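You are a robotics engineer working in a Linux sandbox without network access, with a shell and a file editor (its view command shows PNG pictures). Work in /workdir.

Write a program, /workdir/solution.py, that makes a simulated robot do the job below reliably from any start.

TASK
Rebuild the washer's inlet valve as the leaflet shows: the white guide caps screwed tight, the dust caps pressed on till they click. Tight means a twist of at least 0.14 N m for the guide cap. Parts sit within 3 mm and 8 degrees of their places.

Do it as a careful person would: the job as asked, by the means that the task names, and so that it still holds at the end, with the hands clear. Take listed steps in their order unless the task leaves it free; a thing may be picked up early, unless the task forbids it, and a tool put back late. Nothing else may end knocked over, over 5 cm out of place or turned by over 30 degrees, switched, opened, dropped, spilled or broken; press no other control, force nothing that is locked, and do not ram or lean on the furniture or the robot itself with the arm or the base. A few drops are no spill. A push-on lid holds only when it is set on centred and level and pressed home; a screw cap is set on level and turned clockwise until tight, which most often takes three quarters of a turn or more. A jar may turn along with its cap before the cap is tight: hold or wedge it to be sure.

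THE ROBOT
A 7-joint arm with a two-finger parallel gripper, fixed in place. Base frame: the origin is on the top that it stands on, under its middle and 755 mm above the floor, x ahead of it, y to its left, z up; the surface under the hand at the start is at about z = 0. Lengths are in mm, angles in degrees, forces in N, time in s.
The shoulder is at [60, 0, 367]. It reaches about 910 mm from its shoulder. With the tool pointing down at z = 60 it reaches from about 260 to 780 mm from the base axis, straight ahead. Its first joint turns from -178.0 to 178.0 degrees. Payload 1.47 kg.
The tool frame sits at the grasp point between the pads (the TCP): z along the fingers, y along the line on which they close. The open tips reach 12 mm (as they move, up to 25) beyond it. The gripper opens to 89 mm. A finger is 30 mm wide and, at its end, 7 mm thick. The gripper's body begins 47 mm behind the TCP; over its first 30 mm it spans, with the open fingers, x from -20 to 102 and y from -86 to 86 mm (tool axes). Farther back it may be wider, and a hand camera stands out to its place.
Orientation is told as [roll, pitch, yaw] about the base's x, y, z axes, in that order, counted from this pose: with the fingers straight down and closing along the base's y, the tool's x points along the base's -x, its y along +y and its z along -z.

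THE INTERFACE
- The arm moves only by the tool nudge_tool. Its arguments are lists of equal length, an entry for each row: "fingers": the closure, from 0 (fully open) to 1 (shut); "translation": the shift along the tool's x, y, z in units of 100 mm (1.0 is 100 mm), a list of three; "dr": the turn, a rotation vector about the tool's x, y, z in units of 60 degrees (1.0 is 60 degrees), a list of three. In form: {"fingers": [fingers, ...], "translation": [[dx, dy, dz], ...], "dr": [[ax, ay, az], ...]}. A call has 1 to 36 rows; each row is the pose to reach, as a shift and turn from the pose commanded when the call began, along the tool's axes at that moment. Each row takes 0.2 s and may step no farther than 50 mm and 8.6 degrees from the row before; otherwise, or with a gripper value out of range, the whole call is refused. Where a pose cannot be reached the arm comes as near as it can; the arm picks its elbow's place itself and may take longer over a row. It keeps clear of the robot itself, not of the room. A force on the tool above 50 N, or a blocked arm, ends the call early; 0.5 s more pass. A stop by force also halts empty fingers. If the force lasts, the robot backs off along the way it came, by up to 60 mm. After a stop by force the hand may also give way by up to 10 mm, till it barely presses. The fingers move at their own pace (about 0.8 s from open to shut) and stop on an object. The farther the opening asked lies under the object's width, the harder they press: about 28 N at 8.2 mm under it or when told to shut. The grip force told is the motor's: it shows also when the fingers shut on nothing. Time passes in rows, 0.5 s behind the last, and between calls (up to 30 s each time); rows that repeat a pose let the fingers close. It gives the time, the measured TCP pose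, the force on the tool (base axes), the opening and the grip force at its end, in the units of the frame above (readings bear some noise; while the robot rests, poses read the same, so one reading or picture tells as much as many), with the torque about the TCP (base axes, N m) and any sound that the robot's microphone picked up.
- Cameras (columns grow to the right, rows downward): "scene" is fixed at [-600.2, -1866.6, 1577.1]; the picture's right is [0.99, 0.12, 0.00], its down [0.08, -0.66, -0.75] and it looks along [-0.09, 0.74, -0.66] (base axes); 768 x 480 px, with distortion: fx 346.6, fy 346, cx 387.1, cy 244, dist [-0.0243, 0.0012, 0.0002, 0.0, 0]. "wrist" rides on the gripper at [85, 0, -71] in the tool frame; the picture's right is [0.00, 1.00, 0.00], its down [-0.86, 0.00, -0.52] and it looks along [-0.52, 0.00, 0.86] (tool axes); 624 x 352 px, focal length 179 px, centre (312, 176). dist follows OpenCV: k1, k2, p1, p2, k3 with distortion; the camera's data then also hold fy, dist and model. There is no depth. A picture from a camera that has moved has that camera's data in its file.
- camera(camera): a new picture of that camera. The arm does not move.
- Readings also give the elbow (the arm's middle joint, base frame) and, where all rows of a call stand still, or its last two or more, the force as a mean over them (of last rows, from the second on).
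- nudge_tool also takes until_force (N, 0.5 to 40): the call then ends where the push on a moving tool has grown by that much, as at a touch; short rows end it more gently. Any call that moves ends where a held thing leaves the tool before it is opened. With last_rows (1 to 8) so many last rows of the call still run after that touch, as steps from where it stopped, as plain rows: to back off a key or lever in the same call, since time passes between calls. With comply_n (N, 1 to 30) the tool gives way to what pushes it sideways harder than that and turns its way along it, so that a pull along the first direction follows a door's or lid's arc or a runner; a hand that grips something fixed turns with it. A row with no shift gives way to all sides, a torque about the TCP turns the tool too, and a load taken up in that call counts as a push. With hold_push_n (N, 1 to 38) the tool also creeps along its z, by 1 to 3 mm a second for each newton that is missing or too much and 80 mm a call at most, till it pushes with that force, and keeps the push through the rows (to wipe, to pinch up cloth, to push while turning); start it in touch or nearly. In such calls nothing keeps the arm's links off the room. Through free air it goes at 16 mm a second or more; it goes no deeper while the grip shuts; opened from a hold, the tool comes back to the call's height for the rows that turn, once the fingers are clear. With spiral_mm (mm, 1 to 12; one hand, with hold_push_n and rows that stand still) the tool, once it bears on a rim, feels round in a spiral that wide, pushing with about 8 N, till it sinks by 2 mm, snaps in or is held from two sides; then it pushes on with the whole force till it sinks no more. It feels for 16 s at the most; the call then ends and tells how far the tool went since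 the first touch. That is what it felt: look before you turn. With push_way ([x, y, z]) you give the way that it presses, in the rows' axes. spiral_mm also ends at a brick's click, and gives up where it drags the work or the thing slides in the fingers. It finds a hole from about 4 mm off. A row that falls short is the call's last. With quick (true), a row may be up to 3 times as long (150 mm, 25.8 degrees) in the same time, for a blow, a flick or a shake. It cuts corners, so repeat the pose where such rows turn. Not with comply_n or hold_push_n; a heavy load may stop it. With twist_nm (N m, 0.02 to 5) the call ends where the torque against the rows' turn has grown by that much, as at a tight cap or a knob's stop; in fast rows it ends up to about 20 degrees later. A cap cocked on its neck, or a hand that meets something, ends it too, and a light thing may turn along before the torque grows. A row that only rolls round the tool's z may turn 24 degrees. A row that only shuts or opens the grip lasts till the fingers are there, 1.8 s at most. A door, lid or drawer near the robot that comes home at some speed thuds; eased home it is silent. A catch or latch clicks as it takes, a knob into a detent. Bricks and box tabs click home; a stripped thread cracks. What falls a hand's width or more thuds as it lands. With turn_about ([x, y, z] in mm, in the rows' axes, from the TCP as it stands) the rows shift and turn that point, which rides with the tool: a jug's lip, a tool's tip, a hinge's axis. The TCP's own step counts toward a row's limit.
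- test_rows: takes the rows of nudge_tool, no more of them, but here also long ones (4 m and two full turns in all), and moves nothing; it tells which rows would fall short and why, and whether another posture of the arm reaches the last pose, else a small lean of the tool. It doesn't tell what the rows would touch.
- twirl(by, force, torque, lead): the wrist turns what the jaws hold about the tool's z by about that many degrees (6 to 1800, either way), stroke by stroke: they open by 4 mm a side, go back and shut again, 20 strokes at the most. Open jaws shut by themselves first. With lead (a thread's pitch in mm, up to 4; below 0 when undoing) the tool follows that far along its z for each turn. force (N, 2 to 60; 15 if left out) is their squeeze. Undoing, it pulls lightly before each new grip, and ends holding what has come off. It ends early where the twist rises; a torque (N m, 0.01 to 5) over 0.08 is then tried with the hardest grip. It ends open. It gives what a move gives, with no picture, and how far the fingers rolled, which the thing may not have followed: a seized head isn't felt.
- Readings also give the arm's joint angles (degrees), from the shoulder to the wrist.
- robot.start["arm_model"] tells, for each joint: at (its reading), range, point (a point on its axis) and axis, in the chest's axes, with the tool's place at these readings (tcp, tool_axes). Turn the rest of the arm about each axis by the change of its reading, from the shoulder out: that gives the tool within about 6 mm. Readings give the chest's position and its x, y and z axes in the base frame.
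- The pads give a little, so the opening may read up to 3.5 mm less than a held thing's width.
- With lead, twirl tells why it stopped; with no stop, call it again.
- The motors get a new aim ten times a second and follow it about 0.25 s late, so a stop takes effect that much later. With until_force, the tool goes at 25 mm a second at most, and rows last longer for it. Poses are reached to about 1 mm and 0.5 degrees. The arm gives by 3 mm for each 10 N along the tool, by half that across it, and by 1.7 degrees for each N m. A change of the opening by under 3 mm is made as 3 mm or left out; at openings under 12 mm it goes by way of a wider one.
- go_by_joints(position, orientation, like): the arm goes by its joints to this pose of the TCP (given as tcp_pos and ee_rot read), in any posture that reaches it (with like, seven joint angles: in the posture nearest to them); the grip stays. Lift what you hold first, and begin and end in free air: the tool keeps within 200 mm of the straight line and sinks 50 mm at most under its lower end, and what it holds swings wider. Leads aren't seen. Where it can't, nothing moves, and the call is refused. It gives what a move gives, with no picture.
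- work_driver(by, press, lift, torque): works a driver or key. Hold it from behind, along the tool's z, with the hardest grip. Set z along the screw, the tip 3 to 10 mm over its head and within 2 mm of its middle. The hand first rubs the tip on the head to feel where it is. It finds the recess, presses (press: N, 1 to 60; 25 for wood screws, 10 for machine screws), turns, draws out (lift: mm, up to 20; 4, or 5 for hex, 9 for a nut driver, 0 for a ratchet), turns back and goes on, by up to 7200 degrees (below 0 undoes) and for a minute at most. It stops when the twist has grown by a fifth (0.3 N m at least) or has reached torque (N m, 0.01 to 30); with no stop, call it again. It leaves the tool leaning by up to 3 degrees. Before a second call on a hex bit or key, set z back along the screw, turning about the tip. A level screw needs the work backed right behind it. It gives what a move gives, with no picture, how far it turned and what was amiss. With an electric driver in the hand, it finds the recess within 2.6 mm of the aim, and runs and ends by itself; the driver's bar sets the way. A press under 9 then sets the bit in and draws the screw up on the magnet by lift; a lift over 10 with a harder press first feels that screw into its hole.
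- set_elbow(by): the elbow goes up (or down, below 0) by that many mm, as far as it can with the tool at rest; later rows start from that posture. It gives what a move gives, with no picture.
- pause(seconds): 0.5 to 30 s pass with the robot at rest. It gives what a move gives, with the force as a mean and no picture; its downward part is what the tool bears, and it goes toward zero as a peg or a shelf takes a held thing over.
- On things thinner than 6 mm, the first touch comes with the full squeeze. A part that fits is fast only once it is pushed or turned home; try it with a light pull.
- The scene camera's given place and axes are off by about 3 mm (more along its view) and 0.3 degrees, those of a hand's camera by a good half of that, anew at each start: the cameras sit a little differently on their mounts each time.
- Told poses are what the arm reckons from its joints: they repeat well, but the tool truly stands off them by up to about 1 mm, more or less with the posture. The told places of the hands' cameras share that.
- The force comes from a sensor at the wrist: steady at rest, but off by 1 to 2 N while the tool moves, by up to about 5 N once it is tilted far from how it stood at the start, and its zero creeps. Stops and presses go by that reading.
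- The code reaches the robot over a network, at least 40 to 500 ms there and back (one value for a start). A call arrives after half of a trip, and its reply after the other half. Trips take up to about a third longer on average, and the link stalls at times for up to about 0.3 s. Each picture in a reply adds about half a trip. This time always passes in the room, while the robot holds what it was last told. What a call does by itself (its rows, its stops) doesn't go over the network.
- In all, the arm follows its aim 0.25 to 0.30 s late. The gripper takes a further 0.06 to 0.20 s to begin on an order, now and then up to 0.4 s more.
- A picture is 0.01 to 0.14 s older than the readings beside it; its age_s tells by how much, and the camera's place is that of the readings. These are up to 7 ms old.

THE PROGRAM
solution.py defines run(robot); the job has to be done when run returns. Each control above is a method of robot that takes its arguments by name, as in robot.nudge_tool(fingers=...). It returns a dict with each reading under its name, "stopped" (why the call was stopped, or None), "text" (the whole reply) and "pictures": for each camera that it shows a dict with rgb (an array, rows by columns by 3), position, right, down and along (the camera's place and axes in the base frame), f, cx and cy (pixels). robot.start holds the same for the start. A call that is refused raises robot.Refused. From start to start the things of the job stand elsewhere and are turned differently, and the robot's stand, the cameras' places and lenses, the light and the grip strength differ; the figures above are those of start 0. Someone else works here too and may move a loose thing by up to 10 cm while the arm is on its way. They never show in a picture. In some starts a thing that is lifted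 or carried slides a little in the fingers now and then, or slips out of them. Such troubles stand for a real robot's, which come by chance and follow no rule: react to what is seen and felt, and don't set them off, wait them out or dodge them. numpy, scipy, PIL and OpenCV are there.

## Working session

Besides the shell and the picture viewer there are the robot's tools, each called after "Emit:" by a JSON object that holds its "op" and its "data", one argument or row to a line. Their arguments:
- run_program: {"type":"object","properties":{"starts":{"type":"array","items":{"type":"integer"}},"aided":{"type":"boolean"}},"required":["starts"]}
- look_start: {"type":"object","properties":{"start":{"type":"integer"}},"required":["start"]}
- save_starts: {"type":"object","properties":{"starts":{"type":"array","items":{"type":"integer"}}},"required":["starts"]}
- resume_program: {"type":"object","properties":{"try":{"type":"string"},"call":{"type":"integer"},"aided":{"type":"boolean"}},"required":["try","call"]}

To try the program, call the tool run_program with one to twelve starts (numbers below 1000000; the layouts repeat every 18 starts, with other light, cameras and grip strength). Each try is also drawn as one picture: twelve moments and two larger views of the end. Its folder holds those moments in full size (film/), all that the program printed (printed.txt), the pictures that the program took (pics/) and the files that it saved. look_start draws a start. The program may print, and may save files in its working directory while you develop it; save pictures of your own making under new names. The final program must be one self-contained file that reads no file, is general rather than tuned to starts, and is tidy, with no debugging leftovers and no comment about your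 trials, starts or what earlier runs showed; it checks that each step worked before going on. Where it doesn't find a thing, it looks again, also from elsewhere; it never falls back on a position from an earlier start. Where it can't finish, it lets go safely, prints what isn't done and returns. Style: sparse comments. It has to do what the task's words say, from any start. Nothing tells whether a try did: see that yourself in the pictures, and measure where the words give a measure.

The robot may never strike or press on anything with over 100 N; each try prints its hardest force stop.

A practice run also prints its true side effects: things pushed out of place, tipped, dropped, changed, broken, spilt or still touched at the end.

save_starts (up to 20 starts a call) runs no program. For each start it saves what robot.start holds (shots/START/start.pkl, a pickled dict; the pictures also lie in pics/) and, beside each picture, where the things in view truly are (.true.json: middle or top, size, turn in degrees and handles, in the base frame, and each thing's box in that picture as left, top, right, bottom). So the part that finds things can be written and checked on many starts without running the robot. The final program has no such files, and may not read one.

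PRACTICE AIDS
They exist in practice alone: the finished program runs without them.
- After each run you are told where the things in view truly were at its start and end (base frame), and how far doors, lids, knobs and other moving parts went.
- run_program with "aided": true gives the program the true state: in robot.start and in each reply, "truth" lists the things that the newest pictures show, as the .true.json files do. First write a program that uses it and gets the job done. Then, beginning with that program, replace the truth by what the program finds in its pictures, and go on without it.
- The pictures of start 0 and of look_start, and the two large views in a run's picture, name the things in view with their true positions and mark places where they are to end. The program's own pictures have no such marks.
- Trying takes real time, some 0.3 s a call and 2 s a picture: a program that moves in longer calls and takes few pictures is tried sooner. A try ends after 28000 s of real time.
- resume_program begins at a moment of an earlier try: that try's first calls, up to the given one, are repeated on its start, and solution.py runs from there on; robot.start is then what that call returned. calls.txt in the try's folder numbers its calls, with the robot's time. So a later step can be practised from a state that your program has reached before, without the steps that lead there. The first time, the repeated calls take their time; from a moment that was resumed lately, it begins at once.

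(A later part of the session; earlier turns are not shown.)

View /workdir/v/a.png

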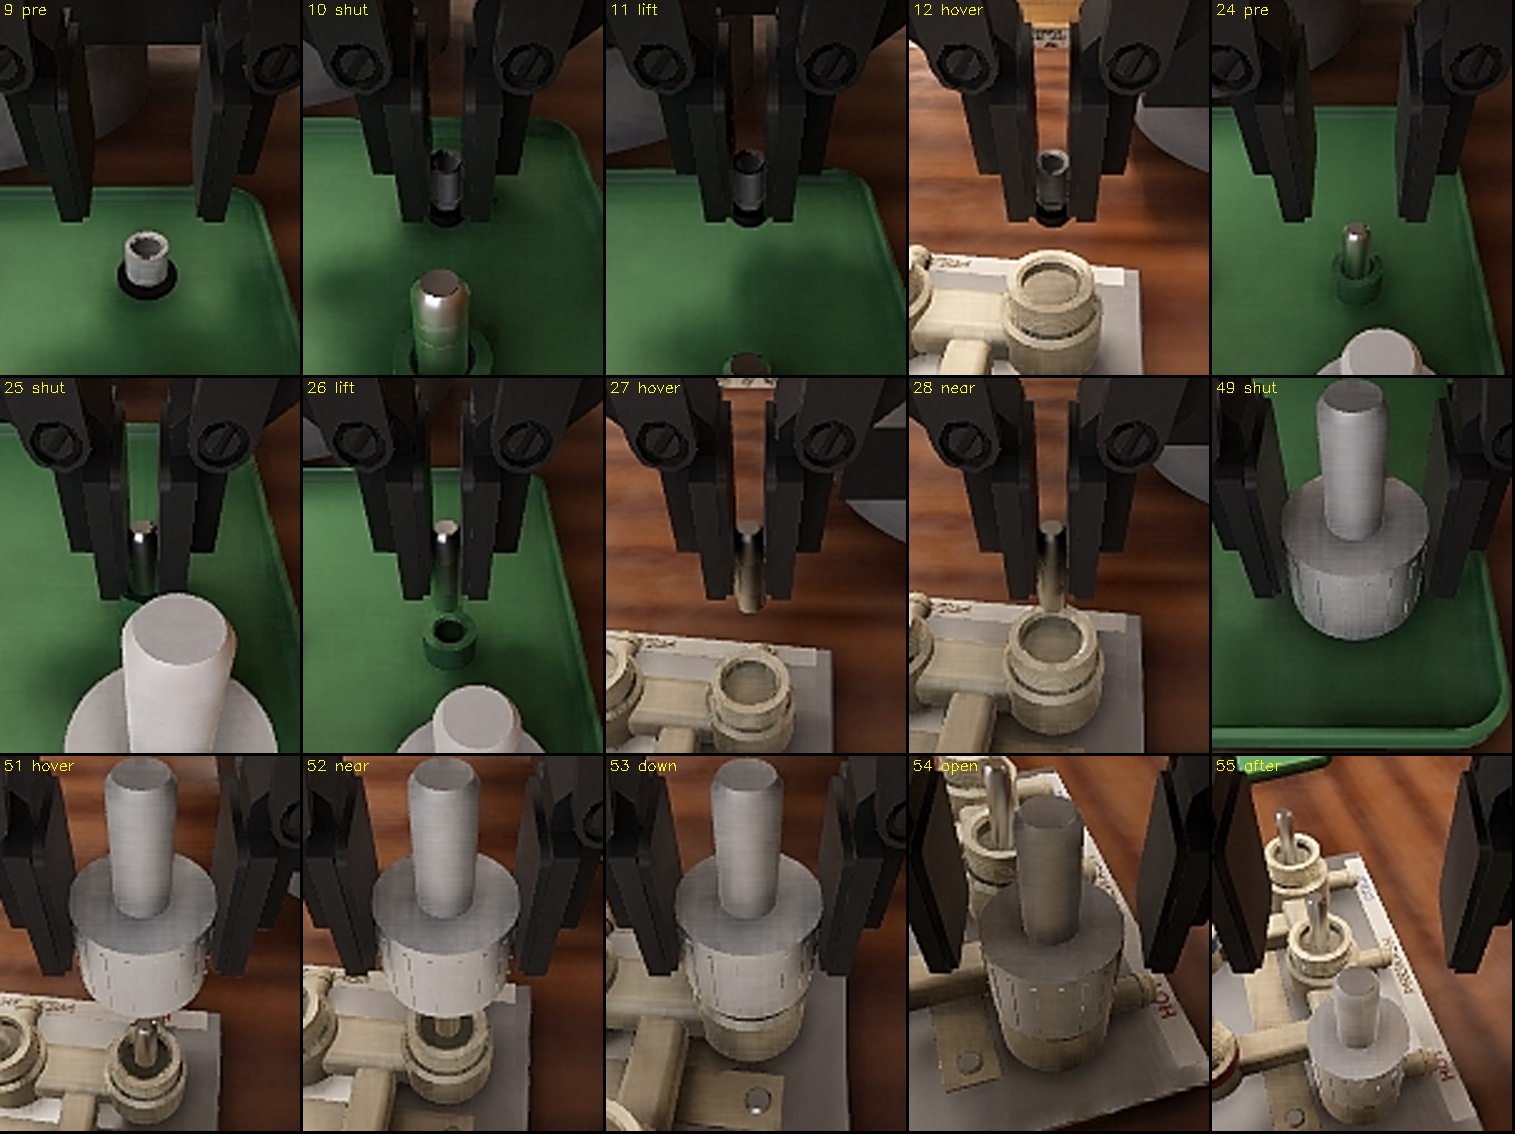

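```bash
cd /workdir; ls; ls dev runs; cat dev/base.py; cat dev/e4.py
```

```text
dev
pics
runs
shots
solution.py
start0
v
dev:
base.py
e1.py
e2.py
e3.py
e4.py
geo.py
runs
shots
t1.py
t2.py
t3.py
t4.py
t5.py
v
view.py

runs:
002_start1
003_start0
004_start0
005_start0
006_start0
import math, time, pickle
import numpy as np
import cv2
from scipy.spatial.transform import Rotation as Rot

R0 = np.diag([-1.0, 1.0, -1.0])

def rot(rpy):
    return Rot.from_euler('xyz', rpy, degrees=True).as_matrix() @ R0

def rpy_of(R):
    return Rot.from_matrix(R @ R0.T).as_euler('xyz', degrees=True)

class Arm:
    def __init__(s, robot):
        s.r = robot
        s.last = robot.start
        s.grip = min(1, max(0, 1 - robot.start['finger_gap'] / 88.8))
        s.cp, s.cR = s.p, s.R
        s.shots = []
    @property
    def p(s): return np.array(s.last['tcp_pos'], float)
    @property
    def R(s): return rot(s.last['ee_rot'])
    def rows(s, p, R, step=40, dstep=8):
        d = s.cR.T @ (np.array(p, float) - s.cp)
        w = Rot.from_matrix(s.cR.T @ R).as_rotvec(degrees=True)
        n = max(1, math.ceil(np.linalg.norm(d) / step), math.ceil(np.linalg.norm(w) / dstep))
        return [(d * k / n / 100).tolist() for k in range(1, n + 1)], [(w * k / n / 60).tolist() for k in range(1, n + 1)]
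    def move(s, p, rpy=None, step=40, hold=1, grip=None, **kw):
        R = s.cR if rpy is None else rot(rpy)
        if grip is not None: s.grip = grip
        t, w = s.rows(p, R, step)
        t += [t[-1]] * hold; w += [w[-1]] * hold
        s.last = s.r.nudge_tool(fingers=[s.grip] * len(t), translation=t, dr=w, **kw)
        s.cp, s.cR = np.array(p, float), R
        if s.last['stopped'] or np.linalg.norm(s.cp - s.p) > 3:
            print('   !!', (s.last['stopped'] or 'short')[:70])
            s.cp, s.cR = s.p, s.R
        return s.last
    def joints(s, p, o, like=None):
        kw = {} if like is None else {'like': like}
        try:
            s.last = s.r.go_by_joints(position=list(p), orientation=list(o), **kw)
            s.cp, s.cR = np.array(p, float), rot(o)
            s.show('J')
            return True
        except s.r.Refused as e:
            print('refused', p, o, e)
    def test(s, p, rpy):
        t, w = s.rows(p, rot(rpy), 4000, 720)
        return s.r.test_rows(fingers=[s.grip] * len(t), translation=t, dr=w)
    def show(s, tag=''):
        l = s.last
        known = ('clock', 'tcp_pos', 'ee_rot', 'force', 'wrist_torque', 'finger_gap', 'finger_force', 'joint angles', 'elbow', 'joints allow', 'chest')
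        extra = [t[:200] for t in l['text'].split('\n') if not t.startswith(known)]
        print(tag, l['tcp_pos'], l['ee_rot'], 'F', l['force'], 'Tz', l['wrist_torque'][2], 'gap', l['finger_gap'], l['finger_force'], 'J', [round(j) for j in l['joint angles']], extra or '')
    def shot(s, tag):
        r = s.r.camera(camera='wrist')
        s.show(tag)
        s.shots.append((tag, dict(s.last, pictures=r['pictures'], truth=r.get('truth'))))
        s.truth = r.get('truth')
def tip(gap): return 12 + math.sqrt(55**2 - (gap / 2 - 8.9)**2) - 42.04
def clo(gap): return min(1, max(0, 1 - gap / 88.8))
def run(robot):
    a = Arm(robot)
    try: job(a, robot)
    finally: pickle.dump(a.shots, open('shots.pkl', 'wb'))

def job(a, robot):
    known = {}
    def look(tag):
        a.shot(tag)
        new = {}
        for t in a.truth: new.setdefault(t['name'], []).append(t)
        for k, v in new.items():
            if len(v) >= len(known.get(k, [])): known[k] = v
    def near(name, p):
        c = [t for t in a.truth if t['name'] == name] or known[name]
        return min(c, key=lambda t: np.linalg.norm(np.array(t['centre'])[:len(p)] - p))
    def body():
        t = known['inlet valve body'][0]
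        return np.array(t['centre'][:2]), t['yaw']
    def post(u, v):
        c, yaw = body(); y = math.radians(yaw)
        return c + [u * math.cos(y) - v * math.sin(y), u * math.sin(y) + v * math.cos(y)]
    def at(xy, z, o, gap, **kw):
        R = rot(o)
        return a.move(np.r_[xy, z] - R[:, 2] * tip(gap), o, **kw)
    p = a.p
    a.move([min(p[0], 380), min(p[1], -200), 330])
    a.joints([300, -260, 250], [0, 0, 180], [-45, -15, 0, 145, 0, 50, -45]); look('over')
    a.move([330, -520, 140], [0, 0, 180], grip=clo(50)); look('survey')
    a.move([280, -260, 140], [0, 0, 180]); look('survey')
    c, _ = body()
    for yaw in (90, 0, 90, 180, 260):
        a.move([c[0], c[1], 110], [0, 0, yaw]); look('calib')
    a.move([330, -200, 140], [0, 0, 180])
    a.move([300, 30, 110], [0, -15, 180]); look('survey')
    seats = [(-64, -20), (0, -20), (64, -20)]; inlets = [(-36, 45), (36, 45)]
    plan = [('valve diaphragm', s, 14, 16, 7, 16, 180, 45, 40) for s in seats]
    plan += [('steel plunger', s, 9, 30, 11, 8, 180, 56, 44) for s in seats]
    plan += [('guide cap', s, 38, 28, 13, 0, 180, 75, 36) for s in seats]
    plan += [(n + ' solenoid coil', s, 31, 28, 14, 0, 180, 93, 60) for n, s in zip(('red', 'yellow', 'blue'), seats)]
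    plan += [('inlet screen', s, 3, 22, 6, 0, 90, 56, 42) for s in inlets]
    plan += [(n + ' dust cap', s, 32, 39, 16, 0, 180, 64, 38) for n, s in zip(('red', 'blue'), inlets)]
    first = {k: [t['centre'] for t in v] for k, v in known.items()}
    for name, s, w, h, depth, tilt, yaw, mouth, bottom in plan:
        print('=====', name, s)
        o = [0, -tilt, yaw]
        xy = np.array(first[name].pop(0)[:2])
        if 'coil' in name: xy = xy - [1.6, 0]
        zg = 5 + h - depth
        rad = xy - [60, 0]; out = xy + rad / np.linalg.norm(rad) * max(0, 230 - np.linalg.norm(rad))
        at(out, 105, o, w, grip=clo(w + 14))
        at(xy, max(zg + 30, 75 if name == 'guide cap' else 0), o, w); look('pre')
        t = near(name, xy); print('   truth', t['centre'], t['yaw'], t['tilt'])
        xy = np.array(t['centre'][:2]) - ([1.6, 0] if 'coil' in name else [0, 0])
        at(xy, zg + 12, o, w, step=15); at(xy, zg, o, w, step=6)
        at(xy, zg, o, w, grip=clo(w - 9), hold=3); look('shut')
        at(xy, zg + 22, o, w, step=10); look('lift')
        up = zg - 5 + 105
        at(out, up, o, w, step=25)
        tg = post(*s); by = body()[1] + 90
        if name == 'inlet screen' or 'coil' in name: o = [0, 0, yaw + by]
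        at(tg, max(up, zg - 5 + mouth + 30), o, w, step=30)
        at(tg, zg - 5 + mouth + 30, o, w); look('hover')
        t = near(name, a.p); print('   truth', t['centre'], t['yaw'], t['tilt'], 'body', body())
        if a.last['finger_gap'] < w - 4 or a.last['finger_gap'] < 1:
            print('LOST'); a.move([300, -150, 180], [0, 0, 180]); look('lost'); print(t); continue
        tg = post(*s)
        at(tg, zg - 5 + mouth + 4, o, w, step=10); look('near')
        z = mouth + 4
        while z > bottom - 8:
            z -= 2
            at(tg, zg - 5 + z, o, w, step=1, hold=1)
            print('    ', z, a.last['force'], (a.p - a.cp).round(1), a.last.get('sound', ''))
            if a.last['force'][2] > (30 if 'dust' in name else 5): break
        look('down')
        if name == 'guide cap':
            a.move(a.cp + [0, 0, 1])
            for k in range(4):
                a.last = robot.twirl(by=360, force=20, torque=0.2, lead=2); a.show('twirl')
                a.cp, a.cR = a.p, a.R
                if 'twist' in a.last['text']: break
        a.move(a.cp, grip=clo(w + 10), hold=3); look('open')
        a.move(np.r_[a.cp[:2], max(a.cp[2] + 30, 135)], step=15); look('after')
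        t = near(name, tg); print('   truth', t['centre'], t['yaw'], t['tilt'], t['foot_top_z'], 'aim', tg.round(1), 'body', body())
    a.move([330, -250, 200], [0, 0, 180]); look('end')
```

```bash
cd /workdir; cat dev/geo.py; cat dev/t3.py; cat dev/view.py
```

```text
import sys,re; sys.path.insert(0,'/workdir/dev')
from base import *
from scipy.optimize import least_squares
from scipy.ndimage import map_coordinates
np.set_printoptions(precision=2,suppress=True,linewidth=200)
class V:
    def __init__(s,pic):
        s.rgb=pic['rgb']; s.c0=np.array(pic['position'],float)
        C=np.array([pic['right'],pic['down'],pic['along']],float).T
        u,_,vt=np.linalg.svd(C); s.C0=u@vt
        s.f=pic['f']; s.cx=pic['cx']; s.cy=pic['cy']; s.set(np.zeros(6))
        s.img=cv2.GaussianBlur(s.rgb.astype(np.float32),(0,0),0.6)
    def set(s,x):
        s.c=s.c0+s.C0@x[:3]; s.C=s.C0@Rot.from_rotvec(x[3:6],degrees=True).as_matrix()
    def proj(s,P):
        q=(np.asarray(P,float)-s.c)@s.C
        return np.stack([s.cx-.5+s.f*q[...,0]/q[...,2], s.cy-.5+s.f*q[...,1]/q[...,2]],-1)
    def back(s,uv,z):
        uv=np.asarray(uv,float)
        d=np.stack([(uv[...,0]-s.cx+.5)/s.f,(uv[...,1]-s.cy+.5)/s.f,np.ones(uv.shape[:-1])],-1)@s.C.T
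        return s.c+d*((z-s.c[2])/d[...,2])[...,None]
    def ortho(s,ctr,z,half,res=4,yaw=0):
        n=int(2*half[0]*res); m=int(2*half[1]*res)
        a,b=np.meshgrid((np.arange(n)+.5)/res-half[0],half[1]-(np.arange(m)+.5)/res)
        c,sn=np.cos(np.radians(yaw)),np.sin(np.radians(yaw))
        P=np.stack([ctr[0]+c*a-sn*b,ctr[1]+sn*a+c*b,np.full(a.shape,z)],-1)
        uv=s.proj(P).astype(np.float32)
        return cv2.remap(s.rgb,uv[...,0],uv[...,1],cv2.INTER_CUBIC)
def circ(c,r,n=48):
    t=np.arange(n)*2*np.pi/n
    return np.stack([c[0]+r*np.cos(t),c[1]+r*np.sin(t),np.full(n,c[2])],-1)
def edge(v,uv,nrm,R=2.5,sign=0):
    t=np.arange(-R-.5,R+.51,.25)
    p=uv[:,None,:]+nrm[:,None,:]*t[None,:,None]
    S=np.stack([map_coordinates(v.img[...,k],[p[...,1],p[...,0]],order=1,mode='nearest') for k in range(3)],-1)
    D=S[:,4:]-S[:,:-4]; t=t[2:-2]
    G=np.linalg.norm(D,axis=-1) if sign==0 else np.maximum(0,sign*D.sum(-1)/1.73)
    k=np.clip(G.argmax(1),1,len(t)-2); i=np.arange(len(k))
    a,b,c=G[i,k-1],G[i,k],G[i,k+1]
    d=np.clip(.5*(a-c)/np.minimum(a-2*b+c,-1e-6),-1,1)
    ok=(b>=a)&(b>=c)&(uv[:,0]>3)&(uv[:,0]<620)&(uv[:,1]>3)&(uv[:,1]<348)
    return uv+nrm*(t[k]+.25*d)[:,None], b*ok
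def draw(v,curves,box=None,s=6):
    allp=np.concatenate([v.proj(c) for c in curves])
    if box is None:
        lo=np.maximum(allp.min(0)-6,0).astype(int); hi=np.minimum(allp.max(0)+7,[624,352]).astype(int)
    else: lo,hi=np.array(box[:2]),np.array(box[2:])
    im=cv2.resize(v.rgb[lo[1]:hi[1],lo[0]:hi[0]],None,fx=s,fy=s,interpolation=cv2.INTER_CUBIC)
    for p in allp:
        q=(p-lo+.5)*s-.5; cv2.circle(im,(int(round(q[0])),int(round(q[1]))),1,(255,0,255),-1)
    return im[::-1,::-1]
def tile(ims,out,W=1600):
    rows=[];cur=[];w=0
    for i in ims:
        if cur and w+i.shape[1]>W: rows.append(cur);cur=[];w=0
        cur.append(i);w+=i.shape[1]+3
    rows.append(cur)
    H=sum(max(i.shape[0] for i in r)+3 for r in rows); W=max(sum(i.shape[1]+3 for i in r) for r in rows)
    O=np.zeros((H,W,3),np.uint8);y=0
    for r in rows:
        x=0
        for i in r: O[y:y+i.shape[0],x:x+i.shape[1]]=i; x+=i.shape[1]+3
        y+=max(i.shape[0] for i in r)+3
    cv2.imwrite(out,O[...,::-1])
from geo import *
S=pickle.load(open('runs/004_start0/shots.pkl','rb'))
L=[l for l in open('runs/004_start0/printed.txt') if re.match('(leaf|body|tray.) ',l)]
vs=[V(r['pictures']['wrist']) for t,r in S]
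if len(sys.argv)>1:
    N=np.array([[0,1,0],[-.857,0,-.515],[-.515,0,.857]]).T; u,_,vt=np.linalg.svd(N);N=u@vt
    for v,l in zip(vs,L):
        m=re.findall(r'\[[^]]*\]',l); R=rot(eval(m[1])); v.c0=np.array(eval(m[0]))+R@[85,0,-70.3]
        if sys.argv[1]=='2': v.C0=R@N
use=[vs[k] for k in (5,6,7,10,11,12,13,14,21,22)]
names='bx by yaw sx sy sz sri sro ix iy iz iri iro px py pz bz'.split()
x0=np.array([237,-236,-96,62,-22,44,11.,15,35,42,56,10,13,100,68,4,0]+[0]*6,float)
def model(x):
    bx,by,yaw,sx,sy,sz,sri,sro,ix,iy,iz,iri,iro,px,py,pz,bz=x[:17]
    cur=[]
    for a in (-sx,0,sx): cur+= [(circ((a,sy,sz),sri),1),(circ((a,sy,sz),sro),-1)]
    for a in (-ix,ix): cur+= [(circ((a,iy,iz),iri),1),(circ((a,iy,iz),iro),-1)]
    t=np.linspace(-.95,.95,40)
    for a,b in (((0,-py),(px,0)),((px,0),(0,py)),((0,py),(-px,0)),((-px,0),(0,-py))):
        cur.append((np.c_[np.array(a)+t[:,None]*np.array(b),np.full(40,pz)],-1))
    R=Rot.from_euler('z',yaw,degrees=True).as_matrix()
    return [(c@R.T+[bx,by,bz],s) for c,s in cur]
x=x0.copy()
for it,Rr in enumerate([4,3,2.5,2,1.5,1.5,1.5]):
    obs=[]
    for v in use:
        v.set(x[17:]); U=[];Nn=[];W=[]
        for c,s in model(x):
            uv=v.proj(c); tg=np.gradient(uv,axis=0); tg/=np.linalg.norm(tg,axis=1)[:,None]
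            n=np.c_[-tg[:,1],tg[:,0]]
            e,g=edge(v,uv,n,Rr,s); U.append(e);Nn.append(n);W.append(np.clip((g-6)/15,0,1))
        obs.append((np.concatenate(U),np.concatenate(Nn),np.concatenate(W)))
    def res(x):
        P=np.concatenate([c for c,s in model(x)]); out=[]
        for v,(u,n,w) in zip(use,obs):
            v.set(x[17:]); out.append(((v.proj(P)-u)*n).sum(1)*w)
        return np.concatenate(out+[[x[16]*100]])
    r=least_squares(res,x,loss='cauchy',f_scale=.3); x=r.x
    f=r.fun; print(it,r.cost,np.median(abs(f[f!=0])))
print(dict(zip(names,x.round(2).tolist())),x[17:])
np.save('v/he0.npy',x[17:])
for v,(u,n,w) in zip(use,obs):
    def r1(y):
        xx=x.copy(); xx[:3]+=y; v.set(x[17:]); return ((v.proj(np.concatenate([c for c,s in model(xx)]))-u)*n).sum(1)*w
    print(least_squares(r1,np.zeros(3),loss='cauchy',f_scale=.3).x)
tile([draw(v,[c for c,s in model(x)][:10],s=4) for v in use[5:8]],'v/a.png')
import sys
from PIL import Image
def sheet(files, out, cols=2, scale=1.5, rot=180, crop=None):
    ims=[Image.open(f) if isinstance(f,str) else Image.fromarray(f) for f in files]
    if crop: ims=[i.crop(crop) for i in ims]
    ims=[i.rotate(rot).resize((int(i.width*scale),int(i.height*scale)),Image.LANCZOS) for i in ims]
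    w,h=ims[0].size; rows=(len(ims)+cols-1)//cols
    W=Image.new('RGB',(w*cols,h*rows))
    for k,i in enumerate(ims): W.paste(i,((k%cols)*w,(k//cols)*h))
    W.save(out)
```

```bash
cd /workdir; cat runs/006_start0/printed.txt | cut -c1-230 | head -150; ls runs/006_start0 runs/006_start0/film
```

```text
J [300.3, -259.8, 249.6] [0.0, -0.1, -179.8] F [0.1, -0.3, 0.2] Tz -0.02 gap 88.8 0.1 J [-45, -16, -2, 147, -1, 49, -47] 
over [300.3, -259.8, 249.6] [0.0, -0.1, -179.8] F [0.1, -0.3, 0.2] Tz -0.02 gap 88.8 0.1 J [-45, -16, -2, 147, -1, 49, -47] 
survey [330.2, -519.9, 139.5] [-0.1, -0.1, -179.9] F [-0.1, 0.1, 0.1] Tz -0.01 gap 50.1 0.1 J [-55, 36, -8, 99, 7, 45, -67] 
survey [280.2, -259.9, 139.4] [0.0, -0.1, -179.9] F [-0.1, 0.0, -0.2] Tz -0.01 gap 50.1 0.1 J [-42, -1, -8, 156, 0, 26, -49] 
calib [236.5, -235.8, 110.0] [-0.2, -0.2, 90.0] F [0.0, 0.0, -0.3] Tz -0.02 gap 50.1 0.0 J [-45, -2, -8, 164, 0, 17, 36] 
calib [237.0, -235.8, 109.5] [0.1, -0.1, 0.0] F [0.0, -0.2, -0.1] Tz -0.01 gap 50.1 0.0 J [-47, -2, -6, 164, 0, 17, 127] 
calib [237.3, -235.9, 109.9] [0.1, 0.0, 90.1] F [0.0, 0.1, 0.0] Tz -0.01 gap 50.1 0.1 J [-43, -2, -10, 164, -1, 17, 38] 
calib [237.2, -235.6, 109.5] [0.2, -0.1, 179.9] F [-0.1, -0.1, -0.1] Tz -0.01 gap 50.1 0.0 J [-39, -2, -14, 165, -2, 17, -51] 
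calib [237.4, -235.9, 109.8] [-0.1, 0.0, -100.1] F [0.1, 0.0, -0.1] Tz -0.01 gap 50.1 0.0 J [-35, -2, -18, 164, -2, 17, -132] 
survey [299.7, 30.1, 110.1] [0.0, -14.9, -180.0] F [0.1, -0.1, -0.7] Tz -0.02 gap 50.1 0.0 J [-9, -3, 16, 162, 4, 35, 3] 
===== valve diaphragm (-64, -20)
pre [186.5, 109.6, 68.3] [0.2, -16.0, 179.9] F [0.1, -0.1, -0.7] Tz -0.02 gap 28.0 0.0 J [10, -1, 29, 176, 30, 20, 9] 
   truth [180.0, 110.0, 13.0] -90.0 0
shut [187.0, 110.3, 38.5] [0.3, -16.1, 179.9] F [-1.0, -0.4, 6.0] Tz -0.02 gap 9.2 12.2 J [11, 12, 25, 174, 26, 9, 11] ['mean force: [-0.29, -0.38, 2.12]']
lift [186.6, 110.1, 60.1] [0.3, -16.0, 179.9] F [0.1, -0.3, -0.8] Tz -0.02 gap 9.2 11.7 J [10, 3, 29, 175, 29, 17, 10] 
hover [230.8, -169.9, 108.2] [-0.2, -16.0, -180.0] F [-0.2, -0.2, -0.5] Tz -0.02 gap 9.2 11.9 J [-37, -3, -3, 164, -19, 33, -23] 
   truth [224.0, -170.0, 83.0] -90.0 0 body (array([ 237., -236.]), -96.0)
LOST
lost [300.2, -150.0, 180.4] [0.0, 0.2, -179.9] F [0.1, 0.0, -0.4] Tz -0.02 gap 9.2 12.1 J [-29, -21, -4, 165, -2, 36, -31] 
{'name': 'valve diaphragm', 'centre': [224.0, -170.0, 83.0], 'size': [20.0, 20.0, 16.0], 'yaw': -90.0, 'tilt': 0, 'foot_top_z': [75.0, 91.0]}
===== valve diaphragm (0, -20)
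pre [186.5, 44.6, 67.7] [0.1, -16.0, 179.9] F [-0.4, -0.2, -1.0] Tz -0.02 gap 28.3 0.0 J [-1, -4, 22, 181, 22, 20, 0] 
   truth [180.0, 45.0, 13.0] -90.0 0
shut [187.0, 44.8, 38.3] [0.1, -16.0, 179.9] F [-0.1, -0.2, -0.6] Tz -0.02 gap 8.7 13.0 J [0, 10, 16, 178, 13, 7, 4] ['mean force: [0.0, -0.28, -0.23]']
lift [186.5, 45.5, 59.9] [0.1, -16.0, 179.9] F [0.0, -0.4, -0.7] Tz -0.03 gap 8.7 12.7 J [-3, 0, 23, 180, 20, 16, 0] 
hover [224.3, -233.5, 107.8] [0.1, -16.0, 179.9] F [-0.4, -0.4, -0.7] Tz -0.02 gap 8.7 12.6 J [-39, 3, -10, 157, -22, 33, -29] 
   truth [217.0, -233.0, 83.0] -90.0 0 body (array([ 237., -236.]), -96.0)
LOST
lost [300.3, -149.8, 180.2] [-0.2, 0.0, 179.9] F [-0.1, -0.3, -0.4] Tz -0.01 gap 8.7 12.7 J [-28, -21, -4, 165, -2, 36, -30] 
{'name': 'valve diaphragm', 'centre': [217.0, -233.0, 83.0], 'size': [20.0, 20.0, 16.0], 'yaw': -90.0, 'tilt': 0, 'foot_top_z': [75.0, 91.0]}
===== valve diaphragm (64, -20)
pre [187.0, -19.5, 67.9] [-0.1, -16.0, 180.0] F [0.0, -0.4, -0.8] Tz -0.03 gap 28.3 0.1 J [60, -36, -97, 176, -73, 46, 39] 
   truth [180.0, -20.0, 13.0] -90.0 0
shut [186.5, -20.2, 37.7] [-0.1, -16.0, 180.0] F [0.2, -0.4, -1.0] Tz -0.02 gap 9.2 11.2 J [78, -38, -118, 172, -86, 44, 48] ['mean force: [0.07, -0.33, -0.56]']
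lift [186.5, -20.2, 59.9] [0.0, -16.0, 180.0] F [0.1, -0.3, -0.9] Tz -0.02 gap 9.2 10.4 J [66, -33, -103, 175, -75, 42, 41] 
hover [216.9, -297.2, 107.7] [-0.1, -16.0, 180.0] F [-0.2, -0.3, -0.8] Tz -0.02 gap 9.2 10.9 J [44, -47, -101, 143, -69, 67, -5] 
   truth [211.0, -297.0, 83.0] -90.0 0 body (array([ 237., -236.]), -96.0)
LOST
lost [299.4, -149.8, 179.7] [-0.1, 0.0, -179.9] F [-0.3, -0.2, -0.4] Tz -0.01 gap 9.2 11.4 J [33, -53, -72, 160, -60, 62, 12] 
{'name': 'valve diaphragm', 'centre': [211.0, -297.0, 83.0], 'size': [20.0, 20.0, 16.0], 'yaw': -90.0, 'tilt': 0, 'foot_top_z': [75.0, 91.0]}
===== steel plunger (-64, -20)
pre [243.3, 110.3, 78.5] [0.1, -8.2, 179.9] F [-0.2, -0.1, -0.6] Tz -0.01 gap 22.7 0.1 J [108, -10, -92, 172, -28, 17, 45] 
   truth [240.0, 110.0, 20.0] -90.0 0
shut [243.1, 109.8, 48.4] [0.0, -7.9, 179.9] F [-0.2, -0.3, -0.5] Tz -0.01 gap 9.2 27.2 J [163, -14, -149, 170, -40, 8, 54] ['mean force: [-0.22, -0.2, -0.37]']
lift [243.4, 109.7, 70.4] [0.0, -7.9, 179.9] F [-0.2, -0.2, -0.7] Tz -0.01 gap 8.7 28.0 J [129, -7, -109, 173, -17, 13, 38] 
hover [227.2, -170.4, 129.4] [-0.1, -8.1, -180.0] F [-0.1, -0.2, -0.8] Tz -0.02 gap 8.7 28.1 J [25, -47, -80, 165, -66, 60, 5] 
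   truth [224.0, -170.0, 101.0] -90.0 1 body (array([ 237., -236.]), -96.0)
near [227.2, -170.4, 103.2] [-0.1, -8.1, 180.0] F [-0.1, -0.3, -0.7] Tz -0.02 gap 8.7 27.7 J [32, -43, -89, 164, -71, 54, 8] 
     58 [-0.1, -0.2, -0.7] [-0.3 -0.   0.2] 
     56 [-0.4, -0.4, -0.7] [-0.1  0.2  0.1] 
     54 [-0.2, -0.3, -0.9] [-0.  -0.  -0.2] 
     52 [-0.3, -0.2, -0.7] [-0.1  0.2 -0. ] 
     50 [-0.3, -0.2, -0.6] [-0.   0.6  0.7] 
     48 [0.0, -0.3, -0.7] [-0.2  0.2 -0.2] 
     46 [0.0, -0.3, -0.8] [-0.1  0.3  0.2] 
     44 [-0.1, -0.2, -0.9] [-0.   0.3  0.2] 
     42 [-0.2, -0.2, -0.8] [-0.  -0.3 -0.2] 
     40 [-0.1, -0.2, -0.8] [ 0.1 -0.1  0.4] 
     38 [-2.0, 0.6, 7.2] [ 0.3 -0.   2.1] 
down [227.5, -170.3, 83.6] [-0.1, -8.2, -180.0] F [-2.0, 0.6, 7.2] Tz -0.02 gap 8.7 28.2 J [38, -43, -98, 163, -77, 52, 12] 
open [227.5, -170.4, 83.5] [-0.1, -8.1, -180.0] F [-0.1, -0.3, -0.9] Tz -0.02 gap 18.8 0.0 J [38, -43, -98, 163, -77, 51, 11] ['mean force: [-0.23, -0.26, -0.65]']
after [227.3, -170.1, 134.8] [-0.1, -8.1, -180.0] F [0.0, -0.3, -0.5] Tz -0.01 gap 18.8 0.1 J [24, -47, -78, 165, -64, 60, 4] 
   truth [224.0, -170.0, 55.0] -90.0 0 [40.0, 70.0] aim [ 223.8 -170.3] body (array([ 237., -236.]), -96.0)
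===== steel plunger (0, -20)
pre [243.4, 44.6, 77.8] [-0.1, -8.1, -180.0] F [-0.2, 0.0, -0.8] Tz -0.01 gap 22.7 0.0 J [81, -16, -88, 174, -50, 22, 44] 
   truth [240.0, 45.0, 20.0] -90.0 0
shut [243.9, 44.6, 48.3] [-0.1, -8.1, 180.0] F [-0.1, -0.5, -0.5] Tz -0.01 gap 9.2 27.9 J [129, -16, -138, 170, -64, 13, 55] ['mean force: [-0.11, -0.28, -0.47]']
lift [243.7, 44.8, 70.2] [-0.1, -8.1, 180.0] F [-0.2, -0.3, -0.9] Tz -0.01 gap 8.7 27.5 J [93, -8, -94, 176, -35, 15, 34] 
hover [220.3, -233.9, 129.2] [-0.1, -8.1, 180.0] F [-0.1, -0.3, -1.0] Tz -0.02 gap 8.7 27.5 J [27, -45, -87, 157, -66, 59, -4] 
   truth [217.0, -234.0, 101.0] -111.0 1 body (array([ 237., -236.]), -96.0)
near [220.6, -233.9, 103.0] [-0.1, -8.1, 180.0] F [-0.1, -0.3, -0.7] Tz -0.02 gap 8.7 28.2 J [33, -44, -95, 156, -71, 55, -1] 
     58 [-0.1, -0.1, -0.7] [-0.2  0.2  0.2] 
     56 [-0.1, -0.3, -0.7] [-0.2  0.1 -0.3] 
     54 [-0.1, -0.2, -0.8] [-0.1  0.3  0.4] 
     52 [-0.1, 0.0, -0.9] [-0.2 -0.5  0.2] 
     50 [0.1, 0.0, -0.7] [ 0.5 -0.4 -0.4] 
     48 [-0.1, -0.2, -0.9] [0.6 0.  0.2] 
     46 [0.2, -0.3, -0.7] [ 0.7  0.3 -0.5] 
     44 [0.1, -0.3, -0.7] [ 0.4  0.3 -0.4] 
     42 [-0.1, -0.2, -0.8] [ 0.4  0.2 -0.6] 
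     40 [0.0, -0.5, -0.8] [ 0.3  0.1 -0.2] 
     38 [-1.8, 0.5, 6.7] [0.4 0.1 1.4] 
down [221.0, -233.8, 82.9] [-0.1, -8.2, -180.0] F [-1.8, 0.5, 6.7] Tz -0.01 gap 8.7 27.6 J [38, -45, -102, 155, -76, 53, 2] 
open [221.1, -233.9, 82.8] [-0.1, -8.1, 180.0] F [-0.1, -0.4, -0.5] Tz -0.01 gap 18.8 0.1 J [38, -45, -102, 155, -76, 53, 2] ['mean force: [-0.11, -0.48, -0.43]']
after [221.0, -233.6, 134.2] [-0.1, -8.1, -180.0] F [0.0, -0.2, -0.5] Tz -0.01 gap 18.8 0.1 J [26, -45, -85, 157, -65, 59, -4] 
   truth [217.0, -234.0, 55.0] -109.0 0 [40.0, 70.0] aim [ 217.1 -233.9] body (array([ 237., -236.]), -96.0)
===== steel plunger (64, -20)
pre [243.8, -20.7, 77.8] [-0.1, -8.1, 180.0] F [0.0, -0.3, -0.7] Tz -0.02 gap 22.7 0.1 J [64, -25, -92, 173, -65, 32, 37] 
   truth [240.0, -19.0, 20.0] -90.0 0
shut [243.4, -18.8, 48.2] [-0.1, -8.1, 180.0] F [-0.2, 0.0, -0.6] Tz -0.01 gap 9.2 27.9 J [90, -25, -120, 169, -79, 26, 48] ['mean force: [-0.14, -0.34, -0.62]']
lift [243.9, -18.8, 70.1] [-0.1, -8.1, -180.0] F [0.0, -0.4, -0.9] Tz -0.03 gap 9.2 27.5 J [73, -18, -99, 173, -62, 24, 35] 
hover [213.9, -297.9, 129.1] [-0.1, -8.1, -180.0] F [-0.2, -0.5, -0.6] Tz -0.02 gap 8.7 28.4 J [31, -44, -94, 147, -66, 59, -11] 
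   truth [211.0, -298.0, 101.0] -90.0 1 body (array([ 237., -236.]), -96.0)
near [213.6, -297.4, 103.0] [-0.1, -8.1, 180.0] F [-0.2, -0.4, -0.6] Tz -0.01 gap 8.7 27.5 J [36, -45, -102, 147, -71, 56, -9] 
     58 [-0.1, -0.3, -0.7] [ 0.5  0.1 -0.3] 
     56 [0.0, -0.4, -0.7] [ 0.6  0.4 -0.2] 
     54 [-0.1, -0.2, -0.8] [ 0.7 -0.6 -0.5] 
     52 [-0.2, -0.2, -0.7] [ 0.5 -0.2 -0.8] 
     50 [0.0, -0.1, -0.7] [ 0.5 -0.2 -0.3] 
     48 [0.2, -0.3, -0.6] [ 0.3 -0.1 -0.4] 
     46 [0.0, -0.4, -0.5] [ 0.1 -0.1 -0.1] 
     44 [0.0, -0.3, -0.7] [ 0.1 -0.  -0.3] 
     42 [-0.3, -0.5, -0.6] [ 1.1  0.2 -0.8] 
     40 [-0.1, -0.2, -0.5] [ 0.9  0.2 -0.3] 
     38 [-1.4, 0.7, 5.6] [ 1.  -0.   1.6] 
down [214.9, -297.6, 83.1] [-0.1, -8.2, -180.0] F [-1.4, 0.7, 5.6] Tz -0.02 gap 8.7 27.9 J [40, -47, -107, 146, -75, 55, -6] 
open [214.9, -297.7, 83.1] [-0.1, -8.1, 180.0] F [-0.1, -0.5, -0.3] Tz -0.02 gap 18.8 0.0 J [40, -47, -107, 146, -75, 55, -6] ['mean force: [-0.07, -0.28, -0.43]']
after [213.9, -297.5, 134.2] [0.0, -8.1, 180.0] F [0.0, -0.3, -0.7] Tz -0.02 gap 18.8 0.1 J [30, -44, -93, 148, -65, 59, -12] 
   truth [212.0, -298.0, 55.0] -90.0 0 [40.0, 70.0] aim [ 210.4 -297.6] body (array([ 237., -236.]), -96.0)
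===== guide cap (-64, -20)
pre [300.4, 114.8, 97.9] [-0.1, -0.2, -179.9] F [-0.1, -0.4, -0.2] Tz -0.01 gap 51.5 0.1 J [97, -8, -80, 168, -31, 15, 46] 
   truth [301.0, 116.0, 35.0] -90.0 0
shut [301.5, 115.7, 43.5] [-0.1, -0.1, -179.8] F [0.0, -0.5, -0.3] Tz -0.01 gap 38.1 23.7 J [155, -22, -147, 159, -78, 12, 83] ['mean force: [-0.01, -0.4, 0.1]']
lift [301.7, 115.8, 65.4] [-0.1, -0.1, -179.8] F [0.2, -0.2, -0.4] Tz -0.03 gap 38.1 24.0 J [144, -16, -134, 163, -63, 13, 70] 
hover [223.8, -170.3, 143.3] [0.0, -0.1, -179.8] F [0.3, -0.1, -0.3] Tz -0.01 gap 38.1 24.0 J [12, -58, -76, 169, -70, 61, 0] ['mean force: [0.1, -0.26, -0.29]']
   truth [223.0, -170.0, 135.0] -90.0 0 body (array([ 237., -236.]), -96.0)
near [224.1, -170.2, 117.6] [0.0, -0.1, -179.8] F [0.0, -0.5, -0.6] Tz -0.01 gap 38.1 23.1 J [17, -53, -85, 169, -77, 55, 4] 
     77 [0.0, -0.4, -0.3] [ 0.4  0.4 -0.9] 
     75 [0.0, -0.2, -0.4] [ 0.3  0.2 -0.4] 
     73 [0.0, -0.3, -0.5] [ 0.5  0.2 -0.8] 
     71 [0.1, -0.7, -0.1] [ 0.5  0.1 -0.2] 
     69 [0.0, -0.4, -0.4] [ 0.3  0.5 -0.5] 
     67 [0.1, -0.4, -0.4] [ 0.6 -0.4 -0.9] 
     65 [0.1, -0.2, -0.4] [ 0.6 -0.1 -0.4] 
     63 [0.2, -0.5, -0.6] [ 0.5 -0.1 -0.7] 
     61 [0.0, -0.4, -0.5] [ 0.6  0.2 -0.6] 
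     59 [0.1, -0.4, -0.2] [ 0.6  0.2 -0.3] 
     57 [0.1, -0.4, -0.4] [ 0.9  0.1 -0.7] 
     55 [0.3, -0.5, -0.4] [ 0.8  0.1 -0.4] 
     53 [0.0, -0.5, -0.5] [ 0.7  0.4 -0.7] 
     51 [0.2, -0.2, -0.4] [ 0.7 -0.1 -1.1] 
     49 [0.0, -0.3, -0.5] [ 0.8  0.1 -0.2] 
     47 [0.2, -0.6, -0.2] [ 0.9  0.1 -0.5] 
     45 [0.7, -1.0, -0.5] [ 0.7  0.1 -0.6] 
     43 [0.4, -0.6, -0.6] [ 0.9  0.4 -0.3] 
     41 [-0.4, -0.6, -1.1] [ 0.2  0.1 -1. ] 
     39 [-2.5, 0.5, 7.3] [0.3 0.1 1. ] 
down [224.1, -170.2, 79.0] [-0.1, -0.2, -179.8] F [-2.5, 0.5, 7.3] Tz -0.03 gap 38.1 24.0 J [27, -51, -100, 167, -88, 50, 10] 
twirl [222.9, -170.0, 77.9] [0.2, 0.2, 179.8] F [0.2, -0.3, -0.2] Tz -0.01 gap 57.1 0.2 J [32, -34, -102, 167, -82, 33, 9] ['mean force: [0.42, -0.25, -1.04]', 'fingers rolled: 360.0', 'strokes: 4']
twirl [223.1, -166.9, 74.5] [0.6, 0.2, -178.6] F [0.3, -0.2, -0.2] Tz -0.02 gap 57.1 0.0 J [40, -22, -107, 168, -78, 21, 7] ['mean force: [0.04, -0.14, -1.69]', 'fingers rolled: 360.0', 'strokes: 4']
twirl [219.8, -164.5, 78.4] [0.4, -0.4, -112.1] F [0.2, -0.1, 0.1] Tz -0.01 gap 56.8 0.1 J [31, -29, -101, 169, -82, 29, -59] ['mean force: [0.06, -0.15, 0.0]', 'fingers rolled: 310.0', 'strokes: 5', 'stopped: the twist at the wri
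open [219.8, -164.5, 78.4] [0.4, -0.4, -112.1] F [0.0, -0.3, -0.1] Tz -0.01 gap 47.9 0.0 J [31, -29, -101, 169, -82, 29, -59] ['mean force: [0.0, -0.15, -0.03]']
after [219.6, -164.4, 135.0] [0.4, -0.4, -112.1] F [0.0, -0.3, -0.1] Tz -0.02 gap 47.9 0.0 J [5, -43, -70, 172, -64, 46, -72] 
   truth [221.0, -161.0, 64.0] -85.0 0 [34.0, 94.0] aim [ 223.8 -170.3] body (array([ 235., -227.]), -95.0)
===== guide cap (0, -20)
pre [299.6, 45.2, 98.6] [-0.2, -0.2, -179.9] F [0.1, -0.2, -0.2] Tz -0.01 gap 52.1 0.1 J [44, -7, -40, 174, -20, 13, 24] 
   truth [301.0, 46.0, 35.0] -90.0 0
shut [300.6, 46.1, 43.9] [0.1, 0.2, -179.8] F [-0.3, -0.3, 0.2] Tz -0.02 gap 38.1 22.9 J [23, 16, 5, 164, 69, -2, -42] ['mean force: [-0.1, -0.2, 0.23]']
lift [299.8, 46.2, 66.1] [0.1, 0.2, -179.8] F [0.2, -0.4, -0.1] Tz -0.02 gap 38.1 23.2 J [44, 8, -20, 170, 44, 4, -20] 
hover [215.2, -225.2, 143.4] [-0.2, 0.0, -179.8] F [-0.2, -0.1, -0.4] Tz -0.01 gap 38.1 23.2 J [-1, -27, -65, 166, -45, 35, -25] ['mean force: [-0.01, -0.18, -0.21]']
runs/006_start0:
calls.txt
film
film.png
pics
printed.txt
shots.pkl
solution.py

runs/006_start0/film:
00_0s.png
01_24s.png
02_60s.png
03_87s.png
04_125s.png
05_158s.png
06_220s.png
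07_338s.png
08_487s.png
09_648s.png
10_843s.png
11_893s.png
```

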